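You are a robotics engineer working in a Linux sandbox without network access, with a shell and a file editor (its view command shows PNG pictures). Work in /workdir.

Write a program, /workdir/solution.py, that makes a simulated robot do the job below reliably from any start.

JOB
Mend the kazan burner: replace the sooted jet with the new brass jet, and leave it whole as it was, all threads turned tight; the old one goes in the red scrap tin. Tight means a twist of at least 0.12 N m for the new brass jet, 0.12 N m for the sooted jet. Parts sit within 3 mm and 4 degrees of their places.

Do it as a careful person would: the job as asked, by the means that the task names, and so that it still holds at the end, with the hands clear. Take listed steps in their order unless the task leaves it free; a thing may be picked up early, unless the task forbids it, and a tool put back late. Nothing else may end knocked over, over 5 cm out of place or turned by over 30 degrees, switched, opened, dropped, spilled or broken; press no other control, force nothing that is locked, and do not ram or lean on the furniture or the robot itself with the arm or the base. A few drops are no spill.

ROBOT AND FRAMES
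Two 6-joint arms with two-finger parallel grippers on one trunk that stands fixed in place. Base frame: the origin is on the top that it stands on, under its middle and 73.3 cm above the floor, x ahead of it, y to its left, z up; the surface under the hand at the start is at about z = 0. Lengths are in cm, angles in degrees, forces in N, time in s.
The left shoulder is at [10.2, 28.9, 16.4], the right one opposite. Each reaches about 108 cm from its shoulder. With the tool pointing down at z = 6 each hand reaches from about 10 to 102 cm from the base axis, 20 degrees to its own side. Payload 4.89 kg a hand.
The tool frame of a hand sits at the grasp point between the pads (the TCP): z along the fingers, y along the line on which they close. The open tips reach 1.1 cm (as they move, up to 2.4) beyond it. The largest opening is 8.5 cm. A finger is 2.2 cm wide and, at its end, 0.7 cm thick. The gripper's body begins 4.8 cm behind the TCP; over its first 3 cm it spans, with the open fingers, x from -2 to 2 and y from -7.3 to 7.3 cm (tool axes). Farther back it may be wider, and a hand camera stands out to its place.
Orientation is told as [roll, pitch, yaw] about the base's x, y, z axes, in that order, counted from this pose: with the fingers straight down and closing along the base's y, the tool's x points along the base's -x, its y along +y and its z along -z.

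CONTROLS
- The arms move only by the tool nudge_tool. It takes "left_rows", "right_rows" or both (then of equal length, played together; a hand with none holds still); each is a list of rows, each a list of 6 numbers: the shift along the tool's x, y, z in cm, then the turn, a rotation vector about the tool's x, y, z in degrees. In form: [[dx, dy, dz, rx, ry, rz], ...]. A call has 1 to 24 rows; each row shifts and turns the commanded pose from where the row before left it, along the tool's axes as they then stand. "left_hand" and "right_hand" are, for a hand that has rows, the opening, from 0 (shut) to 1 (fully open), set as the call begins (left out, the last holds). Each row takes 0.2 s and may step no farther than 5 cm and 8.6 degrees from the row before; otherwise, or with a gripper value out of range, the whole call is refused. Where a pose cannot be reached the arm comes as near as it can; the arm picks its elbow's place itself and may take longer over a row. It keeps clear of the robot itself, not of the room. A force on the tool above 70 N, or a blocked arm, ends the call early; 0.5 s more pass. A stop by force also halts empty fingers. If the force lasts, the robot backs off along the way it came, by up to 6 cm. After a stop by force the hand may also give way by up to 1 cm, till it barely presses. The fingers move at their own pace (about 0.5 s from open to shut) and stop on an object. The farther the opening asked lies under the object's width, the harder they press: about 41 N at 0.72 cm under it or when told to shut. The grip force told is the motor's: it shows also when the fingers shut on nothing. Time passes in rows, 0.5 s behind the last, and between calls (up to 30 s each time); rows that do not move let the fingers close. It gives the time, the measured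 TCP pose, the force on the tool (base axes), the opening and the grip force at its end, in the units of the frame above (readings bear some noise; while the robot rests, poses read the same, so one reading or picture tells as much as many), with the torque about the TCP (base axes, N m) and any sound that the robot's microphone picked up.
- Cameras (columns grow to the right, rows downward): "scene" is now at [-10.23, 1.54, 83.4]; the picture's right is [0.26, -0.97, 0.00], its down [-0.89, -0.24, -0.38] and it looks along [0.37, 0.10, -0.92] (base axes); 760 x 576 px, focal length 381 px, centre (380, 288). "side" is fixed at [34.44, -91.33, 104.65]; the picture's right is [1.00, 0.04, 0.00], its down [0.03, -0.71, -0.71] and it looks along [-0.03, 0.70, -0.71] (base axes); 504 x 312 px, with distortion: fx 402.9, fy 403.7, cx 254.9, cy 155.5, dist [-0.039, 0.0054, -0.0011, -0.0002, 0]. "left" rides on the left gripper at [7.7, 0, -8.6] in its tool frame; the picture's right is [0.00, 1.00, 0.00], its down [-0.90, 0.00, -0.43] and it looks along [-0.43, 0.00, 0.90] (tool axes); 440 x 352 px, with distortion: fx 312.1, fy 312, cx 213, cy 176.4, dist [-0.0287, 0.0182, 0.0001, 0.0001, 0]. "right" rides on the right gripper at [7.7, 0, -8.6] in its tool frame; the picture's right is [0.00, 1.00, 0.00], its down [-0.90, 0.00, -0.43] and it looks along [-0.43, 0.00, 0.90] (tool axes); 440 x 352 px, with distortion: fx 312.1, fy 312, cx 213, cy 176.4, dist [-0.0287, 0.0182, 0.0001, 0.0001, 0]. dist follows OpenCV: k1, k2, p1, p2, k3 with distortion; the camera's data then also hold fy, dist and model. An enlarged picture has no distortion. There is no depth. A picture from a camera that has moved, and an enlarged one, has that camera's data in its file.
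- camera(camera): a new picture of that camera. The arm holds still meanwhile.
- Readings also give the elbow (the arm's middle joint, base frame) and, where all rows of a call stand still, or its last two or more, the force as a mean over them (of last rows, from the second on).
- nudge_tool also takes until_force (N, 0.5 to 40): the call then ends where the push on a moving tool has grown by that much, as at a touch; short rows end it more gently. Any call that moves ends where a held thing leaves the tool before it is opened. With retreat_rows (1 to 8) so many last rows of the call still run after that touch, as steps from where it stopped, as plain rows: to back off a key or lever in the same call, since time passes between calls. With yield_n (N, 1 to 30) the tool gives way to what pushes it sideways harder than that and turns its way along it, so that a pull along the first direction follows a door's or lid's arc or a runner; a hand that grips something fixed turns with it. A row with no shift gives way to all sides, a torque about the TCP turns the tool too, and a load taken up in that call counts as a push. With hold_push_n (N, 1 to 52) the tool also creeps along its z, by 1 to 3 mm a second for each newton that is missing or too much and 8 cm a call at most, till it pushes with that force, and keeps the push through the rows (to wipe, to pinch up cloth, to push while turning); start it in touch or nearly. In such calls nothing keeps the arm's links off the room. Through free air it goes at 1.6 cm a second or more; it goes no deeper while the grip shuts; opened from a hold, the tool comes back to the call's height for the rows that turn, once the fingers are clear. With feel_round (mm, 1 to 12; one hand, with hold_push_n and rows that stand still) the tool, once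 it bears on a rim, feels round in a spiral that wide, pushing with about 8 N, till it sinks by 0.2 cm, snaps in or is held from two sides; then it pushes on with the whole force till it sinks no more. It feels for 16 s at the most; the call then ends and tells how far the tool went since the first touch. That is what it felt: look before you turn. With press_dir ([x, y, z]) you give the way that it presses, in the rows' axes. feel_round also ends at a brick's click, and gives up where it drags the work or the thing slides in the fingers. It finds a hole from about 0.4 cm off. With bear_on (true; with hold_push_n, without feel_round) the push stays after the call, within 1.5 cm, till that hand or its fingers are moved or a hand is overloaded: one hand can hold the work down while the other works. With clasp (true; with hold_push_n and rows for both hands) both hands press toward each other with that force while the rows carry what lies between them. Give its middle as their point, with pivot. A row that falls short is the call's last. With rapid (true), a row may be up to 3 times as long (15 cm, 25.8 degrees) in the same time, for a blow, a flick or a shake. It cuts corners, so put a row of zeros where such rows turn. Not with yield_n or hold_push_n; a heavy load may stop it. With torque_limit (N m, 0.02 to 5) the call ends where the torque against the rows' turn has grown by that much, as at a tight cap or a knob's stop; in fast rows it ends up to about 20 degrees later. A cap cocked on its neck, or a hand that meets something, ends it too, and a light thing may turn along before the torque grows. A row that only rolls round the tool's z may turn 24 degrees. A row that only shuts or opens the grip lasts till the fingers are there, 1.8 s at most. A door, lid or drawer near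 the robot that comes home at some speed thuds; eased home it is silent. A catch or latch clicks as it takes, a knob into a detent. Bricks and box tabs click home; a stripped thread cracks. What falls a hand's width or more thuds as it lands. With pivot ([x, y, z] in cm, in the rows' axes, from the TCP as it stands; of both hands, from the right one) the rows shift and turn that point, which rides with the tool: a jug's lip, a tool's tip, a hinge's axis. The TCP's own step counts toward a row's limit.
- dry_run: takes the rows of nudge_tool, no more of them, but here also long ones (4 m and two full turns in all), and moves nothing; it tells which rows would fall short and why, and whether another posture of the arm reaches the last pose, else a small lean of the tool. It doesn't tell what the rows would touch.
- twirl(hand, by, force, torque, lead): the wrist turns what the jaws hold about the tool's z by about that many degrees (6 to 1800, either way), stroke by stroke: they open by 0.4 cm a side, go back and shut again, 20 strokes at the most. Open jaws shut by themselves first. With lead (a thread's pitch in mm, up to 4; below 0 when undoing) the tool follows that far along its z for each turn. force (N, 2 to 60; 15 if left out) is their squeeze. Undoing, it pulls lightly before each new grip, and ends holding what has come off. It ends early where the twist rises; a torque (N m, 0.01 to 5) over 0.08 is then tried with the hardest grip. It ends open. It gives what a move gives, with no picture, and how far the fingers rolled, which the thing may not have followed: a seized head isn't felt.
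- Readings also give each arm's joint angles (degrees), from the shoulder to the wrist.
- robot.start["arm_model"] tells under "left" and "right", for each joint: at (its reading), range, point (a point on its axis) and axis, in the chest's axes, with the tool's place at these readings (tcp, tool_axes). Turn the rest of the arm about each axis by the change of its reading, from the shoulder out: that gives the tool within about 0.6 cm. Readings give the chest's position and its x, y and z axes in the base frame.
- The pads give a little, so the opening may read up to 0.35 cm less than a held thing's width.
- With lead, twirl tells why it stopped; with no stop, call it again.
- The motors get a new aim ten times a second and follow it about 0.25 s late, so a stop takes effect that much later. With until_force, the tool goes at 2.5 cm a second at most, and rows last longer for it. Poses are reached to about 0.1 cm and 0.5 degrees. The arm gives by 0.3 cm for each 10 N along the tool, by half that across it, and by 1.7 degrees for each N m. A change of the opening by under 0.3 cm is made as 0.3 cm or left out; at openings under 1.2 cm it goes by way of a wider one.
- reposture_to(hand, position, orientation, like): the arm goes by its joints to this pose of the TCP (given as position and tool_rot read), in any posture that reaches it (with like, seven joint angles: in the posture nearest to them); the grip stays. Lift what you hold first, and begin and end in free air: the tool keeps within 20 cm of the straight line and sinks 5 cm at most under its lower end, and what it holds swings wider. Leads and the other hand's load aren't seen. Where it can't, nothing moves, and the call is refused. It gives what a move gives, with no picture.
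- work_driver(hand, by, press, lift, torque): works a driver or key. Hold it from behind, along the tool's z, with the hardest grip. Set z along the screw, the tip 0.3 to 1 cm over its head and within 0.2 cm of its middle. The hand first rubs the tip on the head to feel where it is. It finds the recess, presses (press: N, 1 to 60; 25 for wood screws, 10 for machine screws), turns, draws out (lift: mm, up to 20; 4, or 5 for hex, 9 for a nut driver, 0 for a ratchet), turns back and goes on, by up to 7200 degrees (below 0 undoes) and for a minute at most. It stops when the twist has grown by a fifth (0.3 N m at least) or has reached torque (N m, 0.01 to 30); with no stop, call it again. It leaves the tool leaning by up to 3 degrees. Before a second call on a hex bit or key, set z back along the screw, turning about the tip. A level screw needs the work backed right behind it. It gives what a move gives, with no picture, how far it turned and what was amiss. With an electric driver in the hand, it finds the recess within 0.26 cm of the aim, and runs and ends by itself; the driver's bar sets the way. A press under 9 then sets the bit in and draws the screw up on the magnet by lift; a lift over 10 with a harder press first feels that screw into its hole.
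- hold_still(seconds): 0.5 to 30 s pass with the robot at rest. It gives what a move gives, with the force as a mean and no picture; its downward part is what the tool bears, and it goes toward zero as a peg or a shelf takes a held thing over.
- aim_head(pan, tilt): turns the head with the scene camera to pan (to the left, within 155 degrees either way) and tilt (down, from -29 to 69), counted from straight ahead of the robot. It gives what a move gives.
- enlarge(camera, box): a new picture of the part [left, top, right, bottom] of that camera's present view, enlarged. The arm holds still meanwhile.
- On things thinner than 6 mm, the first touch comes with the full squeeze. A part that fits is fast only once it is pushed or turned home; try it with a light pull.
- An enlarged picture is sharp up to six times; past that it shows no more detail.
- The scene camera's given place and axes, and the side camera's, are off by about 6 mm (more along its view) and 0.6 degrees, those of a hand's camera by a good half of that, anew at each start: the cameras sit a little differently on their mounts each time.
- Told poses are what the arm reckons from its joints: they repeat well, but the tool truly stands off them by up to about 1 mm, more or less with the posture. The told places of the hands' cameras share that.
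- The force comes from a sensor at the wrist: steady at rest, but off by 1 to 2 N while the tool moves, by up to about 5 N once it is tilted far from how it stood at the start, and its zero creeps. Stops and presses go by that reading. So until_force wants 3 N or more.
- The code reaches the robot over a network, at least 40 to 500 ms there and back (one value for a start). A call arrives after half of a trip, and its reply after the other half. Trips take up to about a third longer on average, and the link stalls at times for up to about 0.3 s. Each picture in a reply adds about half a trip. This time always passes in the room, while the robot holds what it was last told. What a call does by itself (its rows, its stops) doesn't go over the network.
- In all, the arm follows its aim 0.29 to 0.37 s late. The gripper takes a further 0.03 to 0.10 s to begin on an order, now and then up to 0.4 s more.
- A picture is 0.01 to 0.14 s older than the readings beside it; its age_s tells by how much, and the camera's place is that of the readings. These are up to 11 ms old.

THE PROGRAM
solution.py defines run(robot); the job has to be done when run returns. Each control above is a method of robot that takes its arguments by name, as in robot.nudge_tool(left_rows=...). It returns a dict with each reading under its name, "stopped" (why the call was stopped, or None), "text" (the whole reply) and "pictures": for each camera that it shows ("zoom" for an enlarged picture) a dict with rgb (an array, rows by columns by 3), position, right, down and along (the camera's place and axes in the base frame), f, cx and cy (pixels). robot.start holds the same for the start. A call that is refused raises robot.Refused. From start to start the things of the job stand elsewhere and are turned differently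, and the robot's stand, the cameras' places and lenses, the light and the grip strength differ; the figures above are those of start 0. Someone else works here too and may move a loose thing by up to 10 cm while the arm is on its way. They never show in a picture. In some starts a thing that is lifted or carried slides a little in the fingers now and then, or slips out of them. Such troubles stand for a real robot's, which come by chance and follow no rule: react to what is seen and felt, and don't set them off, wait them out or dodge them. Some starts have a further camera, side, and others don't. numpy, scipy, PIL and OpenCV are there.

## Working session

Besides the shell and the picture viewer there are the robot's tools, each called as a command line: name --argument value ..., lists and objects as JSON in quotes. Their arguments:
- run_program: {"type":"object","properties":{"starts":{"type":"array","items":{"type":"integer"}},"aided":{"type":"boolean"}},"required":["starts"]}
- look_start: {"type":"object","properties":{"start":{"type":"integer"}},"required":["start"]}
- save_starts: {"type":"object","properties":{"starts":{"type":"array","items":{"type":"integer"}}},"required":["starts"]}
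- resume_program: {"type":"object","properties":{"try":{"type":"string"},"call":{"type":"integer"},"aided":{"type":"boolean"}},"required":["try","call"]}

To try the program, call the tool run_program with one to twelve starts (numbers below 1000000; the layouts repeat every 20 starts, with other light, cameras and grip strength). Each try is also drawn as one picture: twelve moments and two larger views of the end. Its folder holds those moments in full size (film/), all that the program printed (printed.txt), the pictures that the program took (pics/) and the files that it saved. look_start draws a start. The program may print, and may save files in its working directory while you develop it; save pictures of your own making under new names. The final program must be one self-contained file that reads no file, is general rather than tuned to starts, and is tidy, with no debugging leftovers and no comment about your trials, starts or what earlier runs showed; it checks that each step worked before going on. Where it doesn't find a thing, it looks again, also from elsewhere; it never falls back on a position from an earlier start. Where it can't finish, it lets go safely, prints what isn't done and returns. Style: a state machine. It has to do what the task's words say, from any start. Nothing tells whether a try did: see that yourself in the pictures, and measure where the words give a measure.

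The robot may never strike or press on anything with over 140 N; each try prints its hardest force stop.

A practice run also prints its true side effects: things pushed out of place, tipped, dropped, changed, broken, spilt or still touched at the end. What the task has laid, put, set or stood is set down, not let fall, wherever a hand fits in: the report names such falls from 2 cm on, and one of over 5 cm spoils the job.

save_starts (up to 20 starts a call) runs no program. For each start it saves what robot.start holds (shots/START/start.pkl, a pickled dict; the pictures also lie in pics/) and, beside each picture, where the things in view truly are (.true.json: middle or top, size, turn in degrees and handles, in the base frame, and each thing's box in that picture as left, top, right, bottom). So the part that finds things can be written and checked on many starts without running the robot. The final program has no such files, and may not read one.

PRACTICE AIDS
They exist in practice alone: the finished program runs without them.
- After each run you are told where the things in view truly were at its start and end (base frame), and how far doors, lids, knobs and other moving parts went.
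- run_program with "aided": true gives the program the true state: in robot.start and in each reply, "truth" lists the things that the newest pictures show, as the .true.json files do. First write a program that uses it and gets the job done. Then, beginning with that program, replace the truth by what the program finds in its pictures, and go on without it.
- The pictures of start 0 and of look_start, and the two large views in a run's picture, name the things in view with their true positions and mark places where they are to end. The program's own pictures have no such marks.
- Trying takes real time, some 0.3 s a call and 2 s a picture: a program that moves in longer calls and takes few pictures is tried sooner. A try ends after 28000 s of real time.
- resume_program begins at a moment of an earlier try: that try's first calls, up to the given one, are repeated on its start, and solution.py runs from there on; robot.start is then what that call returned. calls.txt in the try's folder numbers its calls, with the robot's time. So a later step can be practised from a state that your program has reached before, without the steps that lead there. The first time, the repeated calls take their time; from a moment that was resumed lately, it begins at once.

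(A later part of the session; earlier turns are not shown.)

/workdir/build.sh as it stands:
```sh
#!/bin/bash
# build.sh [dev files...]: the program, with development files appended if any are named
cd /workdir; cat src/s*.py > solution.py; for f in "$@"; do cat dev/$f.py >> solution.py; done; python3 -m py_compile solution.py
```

```bash
cd /workdir && cut -c1-200 $(ls -d runs/* | tail -1)/log.txt
```

```text
  244 locate      new brass jet            cpu0.0  
        unreachable (-0.62 -3.59 36.12) l20.0 s-34
        unreachable (0.71 6.56 36.12) l20.0 s-64
        seen v3-4 new brass jet True (28.15 -7.34 1.19) t92.2 y-142 ag 0.80 su 0.71 err (-0.03 -0.06 -0.01) true t90 rival t25 su 0.61
  275 search      new brass jet            cpu5.0  
  275 plan        new brass jet  the table cpu2.5  
        stop touched (26.92 -8.10 4.73) l0.1 s-60 w 0.0 F [ 0.  -0.2  1. ] Tz 0.0 
  294 drag        new brass jet  the table cpu0.8  
        seen v5-8 new brass jet True (28.47 -5.46 1.15) t90.6 y-144 ag 0.95 su 0.75 err (-0.05 -0.02 -0.01) true t90 rival t13 su 0.63
  315 locate      new brass jet  the table cpu4.7  
        seen v9-10 scrap tin True (29.02 -15.08 0.09) t2.3 y91 ag 0.61 su 0.62 err (0.02 -0.14 -0.05) true t0 
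  327 locate      scrap tin      the table cpu0.8  
  327 plan        new brass jet  the table cpu2.7 lean 90 pick (27.65 -6.03 2.82) l0.0 s36 place (51.30 44.75 1.19) t90.0 y-150 
  344 grasp       new brass jet  the table cpu0.1  w 2.36 z 2.82
  360 carry       new brass jet  the table cpu0.6  w 2.32 z 4.08
        stop touched (50.38 44.29 2.82) l0.3 s30 w 2.32 F [0.4 0.  0.9] Tz -0.01 
  366 set_down    new brass jet  the table cpu0.0  
        seen v11-12 new brass jet True (51.18 44.69 1.08) t89.7 y-150 ag 0.93 su 0.56 err (-0.14 -0.07 -0.01) true t90 rival t91 su 0.58
  375 locate      new brass jet  the table cpu2.4  
  375 plan        new brass jet  the table cpu0.4 lean 45 pick (48.84 43.34 2.66) l45.0 s30 place (52.00 44.00 0.00) t0.0 y150 
  389 grasp       new brass jet  the table cpu0.1  w 2.32 z 2.64
  398 carry       new brass jet  the table cpu0.1  w 2.32 z 4.01
        stop touched (53.29 43.28 2.89) l44.9 s-30 w 2.32 F [ 0.2 -1.5  1.4] Tz -0.11 
  404 set_down    new brass jet  the table cpu0.0  
        seen v13-14 support ring True (36.98 14.92 11.79) t0.4 y-90 ag 0.87 su 0.77 err (-0.03 -0.08 0.00) true t0 rival t180 su 0.53
  419 locate      support ring   the table cpu2.0  
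  419 plan        support ring   the table cpu0.2 lean 0 pick (37.01 8.57 14.66) l0.0 s0 place (64.00 54.00 0.00) t0.0 y-90 
  432 grasp       support ring   the table cpu0.0  w 5.40 z 14.76
  449 carry       support ring   the table cpu0.6  w 5.40 z 4.12
        stop touched (64.05 47.63 3.27) l0.1 s0 w 5.4 F [-0.5 -0.1 -4.8] Tz 0.0 
  455 set_down    support ring   the table cpu0.0  
        seen v15-16 support ring True (63.96 53.87 -0.04) t0.3 y-89 ag 0.77 su 0.61 err (-0.05 -0.05 -0.00) true t0 rival t172 su 0.28
  465 locate      support ring   the table cpu1.7  
        seen v17-18 flame cap True (36.93 14.91 11.08) t1.2 y-90 ag 0.92 su 0.90 err (-0.07 -0.10 -0.05) true t0 
  478 locate      flame cap      the table cpu1.6  
  478 plan        flame cap      the table cpu1.1 lean 0 pick (36.07 11.65 13.54) l0.0 s-15 place (44.00 -6.00 0.00) t0.0 y-90 
  492 grasp       flame cap      the table cpu0.1  w 3.72 z 13.59
  500 carry       flame cap      the table cpu0.2  w 3.72 z 3.73
        stop touched (43.12 -9.26 2.50) l0.1 s-15 w 3.72 F [ 0.   0.4 -1.6] Tz 0.0 
  506 set_down    flame cap      the table cpu0.0  
        seen v19-20 flame ring True (36.89 14.85 9.90) t0.4 y-90 ag 0.84 su 0.71 err (-0.04 -0.04 -0.00) true t0 rival t180 su 0.71
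  516 locate      flame ring     the table cpu1.8  
  516 plan        flame ring     the table cpu0.7 lean 0 pick (38.02 19.29 13.42) l0.0 s-15 place (18.00 0.00 0.00) t0.0 y-90 
  529 grasp       flame ring     the table cpu0.0  w 0.76 z 13.41
  539 carry       flame ring     the table cpu0.2  w 0.76 z 4.70
        stop touched (19.16 4.41 3.43) l0.2 s-14 w 0.76 F [-0.2  0.1 -0.9] Tz 0.01 
  544 set_down    flame ring     the table cpu0.0  
        seen v21-22 burner head True (37.03 14.86 3.01) t1.2 y-90 ag 0.92 su 0.77 err (-0.11 -0.03 0.00) true t0 rival t71 su 0.29
  554 locate      burner head    the table cpu3.1  
  554 plan        burner head    the table cpu0.7 lean 0 pick (36.90 11.29 10.56) l0.0 s0 place (38.00 58.00 0.00) t0.0 y-90 
  569 grasp       burner head    the table cpu0.1  w 3.88 z 10.54
  582 carry       burner head    the table cpu0.5  w 3.88 z 8.87
        stop touched (38.07 54.43 7.51) l0.5 s0 w 3.88 F [-0.4  0.2 -1.3] Tz -0.01 
  588 set_down    burner head    the table cpu0.0  
        seen v23-24 scrap tin True (29.01 -15.14 -0.02) t1.3 y90 ag 0.70 su 0.60 err (-0.01 -0.14 -0.05) true t0 
  605 locate      scrap tin      loosen    cpu1.3  
        seen v25-26 sooted jet True (36.83 14.89 4.63) t5.7 y-90 ag 0.88 su 0.58 err (-0.11 -0.07 -0.00) true t0 
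  616 locate      sooted jet     loosen    cpu1.4  
        twirl {'by': -1800, 'lead': -1.25, 'force': 30, 'torque': 0.6} ->  -850.0 (37.01 15.02 7.62) l0.2 s130 3.6
        stop touched (37.01 15.02 7.62) l0.3 s130 w 2.32 F [-0.6  0.2  0.6] Tz 0.0 
        twirl {'by': -1800, 'lead': -1.25, 'force': 30, 'torque': 0.3} -> it has come off its thread and is still held -360.0 (37.00 15.07 8.12) l0.4 s130 2.32
  729 loosen      sooted jet     the tin   cpu0.3  
  729 plan        sooted jet     the tin   cpu0.1 lean 0 pick (37.02 15.08 9.17) l0.4 s130 place (29.05 -15.04 0.40) t0.0 y-80 
        stop lost (33.28 -7.12 6.61) l0.3 s42 w 0.0 F [-0.4  0.3  0.6] Tz -0.01 
  734 carry       sooted jet     the tin   cpu0.3  w 0.00 z 6.61
  736 dropped     sooted jet     the tin   cpu0.0  
  736 locate      sooted jet     the tin   cpu0.0  
        unreachable (20.50 -22.22 36.12) l20.0 s8
        seen v30-31 sooted jet True (21.77 -6.34 1.18) t90.1 y-79 ag 0.79 su 0.54 err (-0.05 -0.01 -0.01) true t90 rival t27 su 0.34
  766 search      sooted jet     the tin   cpu4.9  
        seen v32-33 flame ring True (18.09 -0.01 -0.05) t0.1 y-90 ag 0.94 su 0.79 err (-0.02 -0.00 -0.00) true t0 rival t180 su 0.79
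  778 locate      flame ring     the tin   cpu1.5  
        seen v34-35 flame cap True (43.99 -6.11 0.04) t0.1 y-90 ag 0.79 su 0.57 err (-0.01 -0.01 -0.05) true t0 rival t179 su 0.37
  790 locate      flame cap      the tin   cpu1.7  
        seen v36-37 scrap tin True (29.02 -15.42 -0.05) t1.5 y88 ag 0.69 su 0.59 err (-0.01 -0.04 -0.05) true t0 
  802 locate      scrap tin      the tin   cpu0.8  
  802 plan        sooted jet     the tin   cpu0.4 lean 90 pick (21.96 -7.32 2.82) l0.0 s-79 place (28.24 -14.14 1.59) t90.0 y-60 
  814 grasp       sooted jet     the tin   cpu0.1  w 2.40 z 2.76
  819 carry       sooted jet     the tin   cpu0.1  w 2.40 z 4.94
        stop touched (28.79 -14.98 3.16) l0.1 s-60 w 2.4 F [-0.7  0.3  1.7] Tz 0.0 
  825 set_down    sooted jet     the tin   cpu0.0  
        seen v38-39 sooted jet True (28.07 -14.28 1.56) t90.9 y-59 ag 0.73 su 0.51 err (0.04 0.06 -0.01) true t90 rival t41 su 0.45
  834 locate      sooted jet     the tin   cpu2.4  
        seen v40-41 new brass jet True (52.07 44.05 -0.08) t0.6 y150 ag 0.91 su 0.65 err (0.05 0.09 -0.00) true t0 rival t75 su 0.52
  852 locate      new brass jet  its seat  cpu2.5  
  852 plan        new brass jet  its seat  cpu2.5 lean 0 pick (52.05 44.09 2.78) l0.0 s-0 place (37.01 15.02 4.60) t0.0 y150 
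  868 grasp       new brass jet  its seat  cpu0.1  w 2.32 z 2.81
  879 carry       new brass jet  its seat  cpu0.2  w 2.32 z 9.52
        stop touched (36.97 14.99 7.85) l0.4 s0 w 2.32 F [-0.6  0.6  1.1] Tz 0.01 
        stop sank (36.97 15.00 7.83) l0.1 s0 w 2.32 F [-0.1  0.8  1. ] Tz 0.03 
  886 set_down    new brass jet  its seat  cpu0.0  
        twirl {'by': 500, 'lead': 1.25, 'force': 20, 'torque': 0.25} ->  500.0 (37.07 14.99 7.57) l0.5 s-20 3.52
  930 start_thread new brass jet  its seat  cpu0.0  
        seen v42-43 new brass jet True (37.02 15.04 4.75) t1.0 y150 ag 0.71 su 0.54 err (0.04 0.04 -0.20) true t0 rival t29 su 0.52
  939 locate      new brass jet  its seat  cpu1.7  
        twirl {'by': 1500, 'lead': 1.25, 'force': 20, 'torque': 0.25} -> the twist at the wrist rose to the torque asked fo 481.0 (37.00 15.00 7.52) l0.2 s-116 3.52
        stop twisted (36.99 15.00 7.53) l0.2 s-117 w 2.32 F [-0.5  0.4  0.8] Tz -0.08 stopped in row 3 (left hand): the torque grew by the amount 
  994 tighten     new brass jet  tighten   cpu0.2  
        seen v44-45 new brass jet True (37.03 14.97 4.54) t1.3 y-90 ag 0.73 su 0.57 err (0.05 0.03 -0.00) true t0 rival t34 su 0.47
 1003 locate      new brass jet  tighten   cpu1.7  
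        seen v46-47 burner head True (38.08 58.08 0.03) t0.7 y-90 ag 0.80 su 0.72 err (0.01 0.05 0.00) true t0 rival t62 su 0.48
 1017 locate      burner head    its seat  cpu2.6  
 1017 plan        burner head    its seat  cpu0.7 lean 0 pick (38.03 54.47 7.56) l0.0 s0 place (37.01 15.02 3.00) t0.0 y-90 
 1032 grasp       burner head    its seat  cpu0.1  w 3.88 z 7.66
 1044 carry       burner head    its seat  cpu0.4  w 3.88 z 15.15
        stop touched (37.02 11.40 10.63) l0.3 s0 w 3.88 F [-0.7  0.7 -1.5] Tz 0.0 
 1053 set_down    burner head    its seat  cpu0.0  
        seen v48-49 burner head True (37.12 15.06 2.98) t1.5 y-90 ag 0.90 su 0.76 err (-0.06 0.07 0.00) true t0 rival t72 su 0.31
 1062 locate      burner head    its seat  cpu3.1  
        seen v50-51 flame ring True (18.10 -0.01 -0.10) t0.2 y-90 ag 0.93 su 0.77 err (-0.02 -0.01 -0.00) true t0 rival t180 su 0.77
 1076 locate      flame ring     its seat  cpu1.6  
 1076 plan        flame ring     its seat  cpu1.1 lean 0 pick (19.24 4.42 3.42) l0.0 s-15 place (37.01 15.02 10.00) t0.0 y-90 
 1089 grasp       flame ring     its seat  cpu0.0  w 0.76 z 3.33
        stop lost (24.11 6.72 6.35) l0.3 s-15 w 0.0 F [-0.8  0.6  0.2] Tz -0.01 
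 1091 carry       flame ring     its seat  cpu0.2  w 0.00 z 6.35
 1093 dropped     flame ring     its seat  cpu0.0  
 1093 locate      flame ring     its seat  cpu0.0  
        seen v55-56 flame ring True (20.08 1.08 -0.14) t0.3 y-54 ag 0.94 su 0.78 err (0.04 0.09 -0.00) true t0 rival t180 su 0.78
 1122 search      flame ring     its seat  cpu3.4  
        seen v57-58 burner head True (37.13 15.05 2.99) t1.5 y-90 ag 0.91 su 0.77 err (-0.06 0.07 0.00) true t0 rival t64 su 0.31
 1133 locate      burner head    its seat  cpu2.8  
 1133 plan        flame ring     its seat  cpu1.5 lean 0 pick (17.17 -2.47 3.42) l0.0 s-39 place (37.01 15.02 10.00) t0.0 y-90 
 1150 grasp       flame ring     its seat  cpu0.1  w 0.80 z 3.36
 1159 carry       flame ring     its seat  cpu0.2  w 0.80 z 15.43
        stop touched (32.62 13.83 13.39) l0.1 s-75 w 0.8 F [-0.9  0.9 -1.7] Tz 0.0 
 1166 set_down    flame ring     its seat  cpu0.0  
        seen v59-60 flame ring True (37.10 15.12 9.87) t0.2 y-90 ag 0.84 su 0.71 err (0.08 0.06 -0.00) true t0 rival t179 su 0.70
 1175 locate      flame ring     its seat  cpu1.5  
        seen v61-62 flame cap True (43.97 -6.09 0.11) t0.8 y-90 ag 0.76 su 0.55 err (0.00 -0.01 -0.05) true t0 rival t179 su 0.36
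 1188 locate      flame cap      its seat  cpu1.6  
 1188 plan        flame cap      its seat  cpu0.9 lean 0 pick (43.15 -9.37 2.44) l0.0 s-15 place (37.01 15.02 11.10) t0.0 y-90 
 1201 grasp       flame cap      its seat  cpu0.0  w 3.72 z 2.46
 1210 carry       flame cap      its seat  cpu0.2  w 3.72 z 15.52
        stop touched (36.09 11.75 13.56) l0.0 s-15 w 3.72 F [-0.9  0.9 -1.6] Tz -0.01 
 1216 set_down    flame cap      its seat  cpu0.0  
        seen v63-64 flame cap True (36.94 14.93 11.10) t1.3 y-90 ag 0.91 su 0.89 err (0.04 0.03 -0.05) true t0 
 1225 locate      flame cap      its seat  cpu1.2  
        seen v65-66 support ring True (64.01 53.95 -0.03) t0.4 y-89 ag 0.74 su 0.60 err (0.00 0.05 0.00) true t0 
 1239 locate      support ring   its seat  cpu1.8  
 1239 plan        support ring   its seat  cpu0.1 lean 0 pick (64.08 47.60 2.86) l0.0 s1 place (37.01 15.02 11.80) t0.0 y-90 
 1252 grasp       support ring   its seat  cpu0.1  w 5.40 z 3.02
 1269 carry       support ring   its seat  cpu0.6  w 5.40 z 17.14
        stop touched (37.01 8.62 15.11) l0.1 s0 w 5.4 F [-1.   0.5 -5. ] Tz 0.0 
 1275 set_down    support ring   its seat  cpu0.0  
        seen v67-68 support ring True (36.98 14.93 11.76) t0.4 y-90 ag 0.83 su 0.73 err (-0.03 0.03 -0.00) true t0 rival t175 su 0.41
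 1285 locate      support ring   its seat  cpu1.8  
        seen v69-70 flame cap True (36.92 14.93 11.13) t1.2 y-90 ag 0.91 su 0.89 err (0.03 0.03 -0.05) true t0 rival t157 su 0.15
 1296 locate      flame cap      its seat  cpu1.5  
        seen v71-72 scrap tin True (28.98 -15.40 0.02) t1.5 y89 ag 0.62 su 0.62 err (-0.01 -0.01 -0.05) true t0 
 1309 locate      scrap tin      its seat  cpu0.9  
        seen v73-74 sooted jet True (28.04 -14.25 1.55) t91.0 y-60 ag 0.80 su 0.49 err (-0.01 0.07 -0.01) true t90 rival t13 su 0.48
 1320 locate      sooted jet     its seat  cpu2.1  
 1326 finish      sooted jet     its seat  cpu0.0  
```

```bash
cd /workdir && ./build.sh hook && cat > dev/sum.sh <<'E'
#!/bin/bash
# short digest of the logs of a run: only what is not routine
for d in $(ls -d /workdir/runs/$1_start* | sort -t t -k4 -n); do echo "== $(basename $d) $(tail -1 $d/log.txt | cut -c1-40) plans $(grep -c ' plan ' $d/log.txt)"; grep -n -E "DROP|lost|blocked|short|False|divert|search|drag|Traceback|Error|sound|give_up" $d/log.txt | sed 's/  */ /g' | cut -c1-${2:-130}; done
E
```

```text
(no output)
```

run_program --starts '[3,5,6,7,10,11,12,13,14,15,16,17]' --aided true

```text
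start 3: the program ran to its end; ended at 926 s after 462 calls; force stops 0; side effects: none; picture: runs/037_start3/film.png
truly, at the start (base frame, cm): burner head middle [37.0, 5.0, 6.9], turned -90.0 degrees; brass flame ring middle [37.0, 5.0, 10.9], turned -90.0 degrees; flame cap middle [37.0, 5.0, 11.8], turned -90.0 degrees; kazan support ring middle [37.0, 5.0, 13.5], turned -90.0 degrees; new brass jet middle [24.5, -27.3, 1.2], turned -119.0 degrees; gorelka scrap top [20.4, -3.8, 0.4], turned 74.0 degrees; leaflet middle [62.7, -10.7, 13.3], turned -99.0 degrees
truly, at the end (base frame, cm): burner head middle [37.0, 5.0, 6.9], turned -88.0 degrees; brass flame ring middle [37.0, 4.9, 10.9], turned -87.0 degrees; flame cap middle [37.0, 4.9, 11.8], turned -90.0 degrees; kazan support ring middle [36.9, 5.1, 13.5], turned -90.0 degrees; sooted jet middle [20.4, -3.8, 1.9], turned 50.0 degrees; gorelka scrap top [20.4, -3.8, 0.4], turned 74.0 degrees; red scrap tin middle [20.4, -3.8, 1.3], turned 74.0 degrees
The burner is whole again with the new jet tight, and the old jet is in the tin.

start 5: the program ran to its end; ended at 926 s after 397 calls; force stops 1, the hardest at 70 N; side effects: none; picture: runs/037_start5/film.png
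truly, at the start (base frame, cm): burner head middle [37.0, 15.0, 6.9], turned -90.0 degrees; brass flame ring middle [37.0, 15.0, 10.9], turned -90.0 degrees; flame cap middle [37.0, 15.0, 11.8], turned -90.0 degrees; kazan support ring middle [37.0, 15.0, 13.5], turned -90.0 degrees; new brass jet middle [13.4, 4.7, 1.2], turned 82.0 degrees; gorelka scrap top [30.4, -10.1, 0.4], turned 175.0 degrees; leaflet middle [64.3, -15.6, 13.3], turned -85.0 degrees; red scrap tin middle [30.4, -10.1, 1.3], turned 175.0 degrees
truly, at the end (base frame, cm): burner head middle [37.0, 14.9, 6.9], turned -91.0 degrees; brass flame ring middle [37.0, 15.0, 10.9], turned -93.0 degrees; flame cap middle [37.0, 15.1, 11.8], turned -90.0 degrees; kazan support ring middle [37.1, 15.0, 13.5], turned -89.0 degrees; new brass jet middle [37.0, 15.0, 6.1], turned -161.0 degrees; sooted jet middle [30.4, -10.1, 1.9], turned -20.0 degrees; gorelka scrap top [30.4, -10.1, 0.4], turned 175.0 degrees; red scrap tin middle [30.4, -10.1, 1.3], turned 175.0 degrees; leaflet middle [64.3, -15.6, 13.3], turned -85.0 degrees
The burner is whole again with the new jet tight, and the old jet is in the tin.

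start 6: the program ran to its end; ended at 954 s after 467 calls; force stops 0; side effects: none; picture: runs/037_start6/film.png
truly, at the start (base frame, cm): burner head middle [32.0, 10.0, 6.9], turned -90.0 degrees; brass flame ring middle [32.0, 10.0, 10.9], turned -90.0 degrees; flame cap middle [32.0, 10.0, 11.8], turned -90.0 degrees; kazan support ring middle [32.0, 10.0, 13.5], turned -90.0 degrees; new brass jet middle [30.3, -8.5, 1.2], turned 135.0 degrees; gorelka scrap top [16.0, -14.0, 0.4], turned -15.0 degrees; leaflet middle [59.1, -21.8, 13.3], turned -88.0 degrees
truly, at the end (base frame, cm): burner head middle [32.0, 10.0, 6.9], turned -86.0 degrees; brass flame ring middle [32.0, 10.1, 10.9], turned -92.0 degrees; flame cap middle [32.0, 9.9, 11.8], turned -97.0 degrees; kazan support ring middle [31.9, 10.0, 13.5], turned 0.0 degrees; new brass jet middle [32.0, 10.0, 6.1], turned -41.0 degrees; sooted jet middle [16.0, -13.9, 1.9], turned -31.0 degrees; gorelka scrap top [16.0, -14.0, 0.4], turned -15.0 degrees; red scrap tin middle [16.0, -14.0, 1.3], turned -15.0 degrees
The burner is whole again with the new jet tight, and the old jet is in the tin.

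start 7: the program ran to its end; ended at 974 s after 411 calls; force stops 3, the hardest at 73 N; side effects: none; picture: runs/037_start7/film.png
truly, at the start (base frame, cm): burner head middle [32.0, 10.0, 6.9], turned -90.0 degrees; brass flame ring middle [32.0, 10.0, 10.9], turned -90.0 degrees; flame cap middle [32.0, 10.0, 11.8], turned -90.0 degrees; kazan support ring middle [32.0, 10.0, 13.5], turned -90.0 degrees; new brass jet middle [33.5, -21.9, 1.2], turned -52.0 degrees; gorelka scrap top [30.7, -10.4, 0.4], turned -97.0 degrees; leaflet middle [48.8, -22.5, 13.3], turned -87.0 degrees; red scrap tin middle [30.7, -10.4, 1.3], turned -97.0 degrees
truly, at the end (base frame, cm): burner head middle [32.0, 10.0, 6.9], turned -89.0 degrees; brass flame ring middle [32.0, 10.0, 10.9], turned -89.0 degrees; flame cap middle [32.0, 10.0, 11.8], turned -92.0 degrees; kazan support ring middle [32.1, 10.1, 13.5], turned -90.0 degrees; new brass jet middle [32.0, 10.0, 6.1], turned 175.0 degrees; sooted jet middle [30.8, -10.5, 1.9], turned 120.0 degrees; gorelka scrap top [30.7, -10.4, 0.4], turned -97.0 degrees; red scrap tin middle [30.7, -10.4, 1.3], turned -97.0 degrees; leaflet middle [59.0, -22.0, 13.3], turned -109.0 degrees
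The burner is whole again with the new jet tight, and the old jet is in the tin.

start 10: the program ran to its end; ended at 950 s after 401 calls; force stops 2, the hardest at 70 N; side effects: none; picture: runs/037_start10/film.png
truly, at the start (base frame, cm): burner head middle [32.0, 10.0, 6.9], turned -90.0 degrees; brass flame ring middle [32.0, 10.0, 10.9], turned -90.0 degrees; flame cap middle [32.0, 10.0, 11.8], turned -90.0 degrees; kazan support ring middle [32.0, 10.0, 13.5], turned -90.0 degrees; new brass jet middle [25.1, -1.7, 1.2], turned 84.0 degrees; gorelka scrap top [28.4, -13.1, 0.4], turned -7.0 degrees; leaflet middle [57.0, -22.2, 13.3], turned -86.0 degrees; red scrap tin middle [28.4, -13.1, 1.3], turned -7.0 degrees
truly, at the end (base frame, cm): burner head middle [32.0, 10.0, 6.9], turned -93.0 degrees; brass flame ring middle [32.0, 10.0, 10.9], turned -93.0 degrees; flame cap middle [32.0, 9.8, 11.8], turned -90.0 degrees; kazan support ring middle [32.0, 9.9, 13.5], turned -90.0 degrees; new brass jet middle [32.0, 10.0, 6.1], turned 110.0 degrees; sooted jet middle [28.4, -13.1, 1.9], turned -144.0 degrees; gorelka scrap top [28.4, -13.1, 0.4], turned -7.0 degrees; red scrap tin middle [28.4, -13.1, 1.3], turned -7.0 degrees; leaflet middle [57.0, -22.2, 13.3], turned -86.0 degrees
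The burner is whole again with the new jet tight, and the old jet is in the tin.

start 11: the program ran to its end; ended at 1084 s after 535 calls; force stops 0; side effects: none; picture: runs/037_start11/film.png
truly, at the start (base frame, cm): burner head middle [32.0, 10.0, 6.9], turned -90.0 degrees; brass flame ring middle [32.0, 10.0, 10.9], turned -90.0 degrees; flame cap middle [32.0, 10.0, 11.8], turned -90.0 degrees; kazan support ring middle [32.0, 10.0, 13.5], turned -90.0 degrees; new brass jet middle [13.0, 5.3, 1.2], turned 107.0 degrees; gorelka scrap top [13.7, -10.9, 0.4], turned 93.0 degrees; leaflet middle [54.5, -13.0, 13.3], turned -90.0 degrees
truly, at the end (base frame, cm): burner head middle [54.0, 20.0, 3.9], turned -93.0 degrees; brass flame ring middle [32.0, -16.1, 0.9], turned -92.0 degrees; flame cap middle [62.0, 46.0, 0.7], turned -89.0 degrees; kazan support ring middle [41.9, 49.9, 1.7], turned -89.0 degrees; new brass jet middle [56.0, 34.0, 1.5], turned 106.0 degrees; sooted jet middle [40.0, 30.0, 1.5], turned -134.0 degrees; gorelka scrap top [13.7, -10.9, 0.4], turned 93.0 degrees
Stopped (sooted jet: no success with "the tin"). Not done: the new jet is not tight on the burner; the old jet is not in the tin; the burner head is not in its place; the flame ring is not in its place; the flame cap is not in its place; the support ring is not in its place.

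start 12: the program ran to its end; ended at 990 s after 387 calls; force stops 0; side effects: none; picture: runs/037_start12/film.png
truly, at the start (base frame, cm): burner head middle [32.0, 10.0, 6.9], turned -90.0 degrees; brass flame ring middle [32.0, 10.0, 10.9], turned -90.0 degrees; flame cap middle [32.0, 10.0, 11.8], turned -90.0 degrees; kazan support ring middle [32.0, 10.0, 13.5], turned -90.0 degrees; new brass jet middle [14.1, -11.2, 1.2], turned -139.0 degrees; gorelka scrap top [27.8, -8.6, 0.4], turned 48.0 degrees; leaflet middle [55.9, -7.2, 13.3], turned -99.0 degrees
truly, at the end (base frame, cm): burner head middle [32.0, 10.0, 6.9], turned -91.0 degrees; brass flame ring middle [32.0, 10.0, 10.9], turned -90.0 degrees; flame cap middle [31.9, 9.9, 11.8], turned -90.0 degrees; kazan support ring middle [31.9, 10.0, 13.5], turned -90.0 degrees; new brass jet middle [32.0, 10.0, 6.1], turned -17.0 degrees; sooted jet middle [27.9, -8.5, 1.9], turned 178.0 degrees; gorelka scrap top [27.8, -8.6, 0.4], turned 48.0 degrees; red scrap tin middle [27.8, -8.6, 1.3], turned 48.0 degrees; leaflet middle [55.9, -7.2, 13.3], turned -99.0 degrees
The burner is whole again with the new jet tight, and the old jet is in the tin.

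start 13: the program ran to its end; ended at 894 s after 423 calls; force stops 0; side effects: none; picture: runs/037_start13/film.png
truly, at the start (base frame, cm): burner head middle [37.0, 15.0, 6.9], turned -90.0 degrees; brass flame ring middle [37.0, 15.0, 10.9], turned -90.0 degrees; flame cap middle [37.0, 15.0, 11.8], turned -90.0 degrees; kazan support ring middle [37.0, 15.0, 13.5], turned -90.0 degrees; new brass jet middle [16.4, -6.1, 1.2], turned 37.0 degrees; gorelka scrap top [29.0, -15.0, 0.4], turned -90.0 degrees; leaflet middle [64.6, -20.3, 13.3], turned -90.0 degrees; red scrap tin middle [29.0, -15.0, 1.3], turned -90.0 degrees
truly, at the end (base frame, cm): burner head middle [37.0, 15.0, 6.9], turned -89.0 degrees; brass flame ring middle [37.1, 14.9, 10.9], turned -87.0 degrees; flame cap middle [36.9, 14.8, 11.8], turned -91.0 degrees; kazan support ring middle [37.0, 14.9, 13.5], turned -90.0 degrees; new brass jet middle [37.0, 15.0, 6.1], turned -129.0 degrees; sooted jet middle [29.1, -15.1, 1.9], turned -81.0 degrees; gorelka scrap top [29.0, -15.0, 0.4], turned -90.0 degrees; red scrap tin middle [29.0, -15.0, 1.3], turned -90.0 degrees; leaflet middle [64.6, -20.3, 13.3], turned -90.0 degrees
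The burner is whole again with the new jet tight, and the old jet is in the tin.

start 14: the program ran to its end; ended at 240 s after 173 calls; force stops 1, the hardest at 70 N; side effects: none; picture: runs/037_start14/film.png
truly, at the start (base frame, cm): burner head middle [32.0, 10.0, 6.9], turned -90.0 degrees; brass flame ring middle [32.0, 10.0, 10.9], turned -90.0 degrees; flame cap middle [32.0, 10.0, 11.8], turned -90.0 degrees; kazan support ring middle [32.0, 10.0, 13.5], turned -90.0 degrees; new brass jet middle [25.2, -11.4, 1.2], turned 130.0 degrees; gorelka scrap top [12.9, -4.0, 0.4], turned 88.0 degrees; leaflet middle [57.8, -6.3, 13.3], turned -90.0 degrees
truly, at the end (base frame, cm): burner head middle [32.0, 10.0, 6.9], turned -90.0 degrees; brass flame ring middle [32.0, 10.0, 10.9], turned -90.0 degrees; flame cap middle [32.0, 10.0, 11.8], turned -90.0 degrees; kazan support ring middle [32.0, 10.0, 13.5], turned -90.0 degrees; new brass jet middle [34.0, -15.9, 1.5], turned -15.0 degrees; gorelka scrap top [12.9, -4.0, 0.4], turned 88.0 degrees; red scrap tin middle [12.9, -4.0, 1.3], turned 88.0 degrees; leaflet middle [57.8, -6.3, 13.3], turned -90.0 degrees
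on.py", line 1586, in new
    def new(self, *a, **k): return fn(old, self, *a, **k)
                                   ~~^^^^^^^^^^^^^^^^^^^^
  File "solution.py", line 1633, in _sightings
    _FITS[:] = old(scout, *a, **k); return list(_FITS)
               ~~~^^^^^^^^^^^^^^^^
  File "solution.py", line 1158, in sightings
    cloud = Cloud(model.colour, views, others, world.free, low, high)
  File "solution.py", line 619, in __init__
    self.value[likely] -= 2 * (nearest(bodies, cubes[likely]) < -0.1)
ValueError: operands could not be broadcast together with shapes (0,) (0,156,248,40) (0,)

start 15: the program ran to its end; ended at 1028 s after 467 calls; force stops 0; side effects: none; picture: runs/037_start15/film.png
truly, at the start (base frame, cm): burner head middle [32.0, 10.0, 6.9], turned -90.0 degrees; brass flame ring middle [32.0, 10.0, 10.9], turned -90.0 degrees; flame cap middle [32.0, 10.0, 11.8], turned -90.0 degrees; kazan support ring middle [32.0, 10.0, 13.5], turned -90.0 degrees; new brass jet middle [32.0, -8.8, 1.2], turned -95.0 degrees; gorelka scrap top [14.1, -8.9, 0.4], turned -26.0 degrees; leaflet middle [52.8, -5.9, 13.3], turned -90.0 degrees
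truly, at the end (base frame, cm): burner head middle [58.1, 34.0, 3.9], turned -88.0 degrees; brass flame ring middle [42.2, -11.3, 0.9], turned 135.0 degrees; flame cap middle [36.0, 60.0, 0.7], turned -92.0 degrees; kazan support ring middle [25.9, -32.0, 1.7], turned -90.0 degrees; new brass jet middle [42.0, 44.0, 1.5], turned -168.0 degrees; sooted jet middle [40.0, 30.0, 1.5], turned 28.0 degrees; gorelka scrap top [14.1, -8.9, 0.4], turned -26.0 degrees
Stopped (sooted jet: no success with "the tin"). Not done: the new jet is not tight on the burner; the old jet is not in the tin; the burner head is not in its place; the flame ring is not in its place; the flame cap is not in its place; the support ring is not in its place.

start 16: the program ran to its end; ended at 832 s after 434 calls; force stops 1, the hardest at 70 N; side effects: gorelka old jet was dropped, not set down; picture: runs/037_start16/film.png
truly, at the start (base frame, cm): burner head middle [32.0, 10.0, 6.9], turned -90.0 degrees; brass flame ring middle [32.0, 10.0, 10.9], turned -90.0 degrees; flame cap middle [32.0, 10.0, 11.8], turned -90.0 degrees; kazan support ring middle [32.0, 10.0, 13.5], turned -90.0 degrees; new brass jet middle [14.8, -2.3, 1.2], turned -162.0 degrees; gorelka scrap top [25.3, -6.7, 0.4], turned -35.0 degrees; leaflet middle [57.3, -15.0, 13.3], turned -96.0 degrees
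truly, at the end (base frame, cm): burner head middle [55.9, 20.0, 3.9], turned -89.0 degrees; brass flame ring middle [40.0, 48.0, 0.9], turned -91.0 degrees; flame cap middle [60.1, 49.9, 0.7], turned -90.0 degrees; kazan support ring middle [24.0, -27.9, 1.7], turned -90.0 degrees; new brass jet middle [52.0, 36.0, 1.5], turned -76.0 degrees; sooted jet middle [30.1, -2.2, 1.2], turned 170.0 degrees; gorelka scrap top [25.1, -7.1, 0.4], turned -34.0 degrees; red scrap tin middle [25.1, -7.1, 1.3], turned -34.0 degrees
on.py", line 1586, in new
    def new(self, *a, **k): return fn(old, self, *a, **k)
                                   ~~^^^^^^^^^^^^^^^^^^^^
  File "solution.py", line 1633, in _sightings
    _FITS[:] = old(scout, *a, **k); return list(_FITS)
               ~~~^^^^^^^^^^^^^^^^
  File "solution.py", line 1158, in sightings
    cloud = Cloud(model.colour, views, others, world.free, low, high)
  File "solution.py", line 619, in __init__
    self.value[likely] -= 2 * (nearest(bodies, cubes[likely]) < -0.1)
ValueError: operands could not be broadcast together with shapes (0,) (0,156,248,40) (0,)

start 17: the program ran to its end; ended at 1620 s after 914 calls; force stops 0; side effects: none; picture: runs/037_start17/film.png
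truly, at the start (base frame, cm): burner head middle [37.0, 15.0, 6.9], turned -90.0 degrees; brass flame ring middle [37.0, 15.0, 10.9], turned -90.0 degrees; flame cap middle [37.0, 15.0, 11.8], turned -90.0 degrees; kazan support ring middle [37.0, 15.0, 13.5], turned -90.0 degrees; new brass jet middle [19.1, -2.4, 1.2], turned 170.0 degrees; gorelka scrap top [25.5, -12.0, 0.4], turned 76.0 degrees; leaflet middle [64.3, -7.3, 13.3], turned -86.0 degrees; red scrap tin middle [25.5, -12.0, 1.3], turned 76.0 degrees
truly, at the end (base frame, cm): burner head middle [37.1, 15.0, 6.9], turned -85.0 degrees; brass flame ring middle [39.9, 42.0, 0.9], turned -91.0 degrees; flame cap middle [44.1, -8.2, 0.7], turned -90.0 degrees; kazan support ring middle [34.1, 64.0, 1.7], turned -90.0 degrees; new brass jet middle [54.0, 48.1, 1.5], turned 3.0 degrees; sooted jet middle [37.0, 15.0, 6.1], turned -90.0 degrees; gorelka scrap top [25.5, -12.0, 0.4], turned 76.0 degrees
Stopped (burner head: no success with "the table"). Not done: the new jet is not tight on the burner; the old jet is not in the tin; the flame ring is not in its place; the flame cap is not in its place; the support ring is not in its place.
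```

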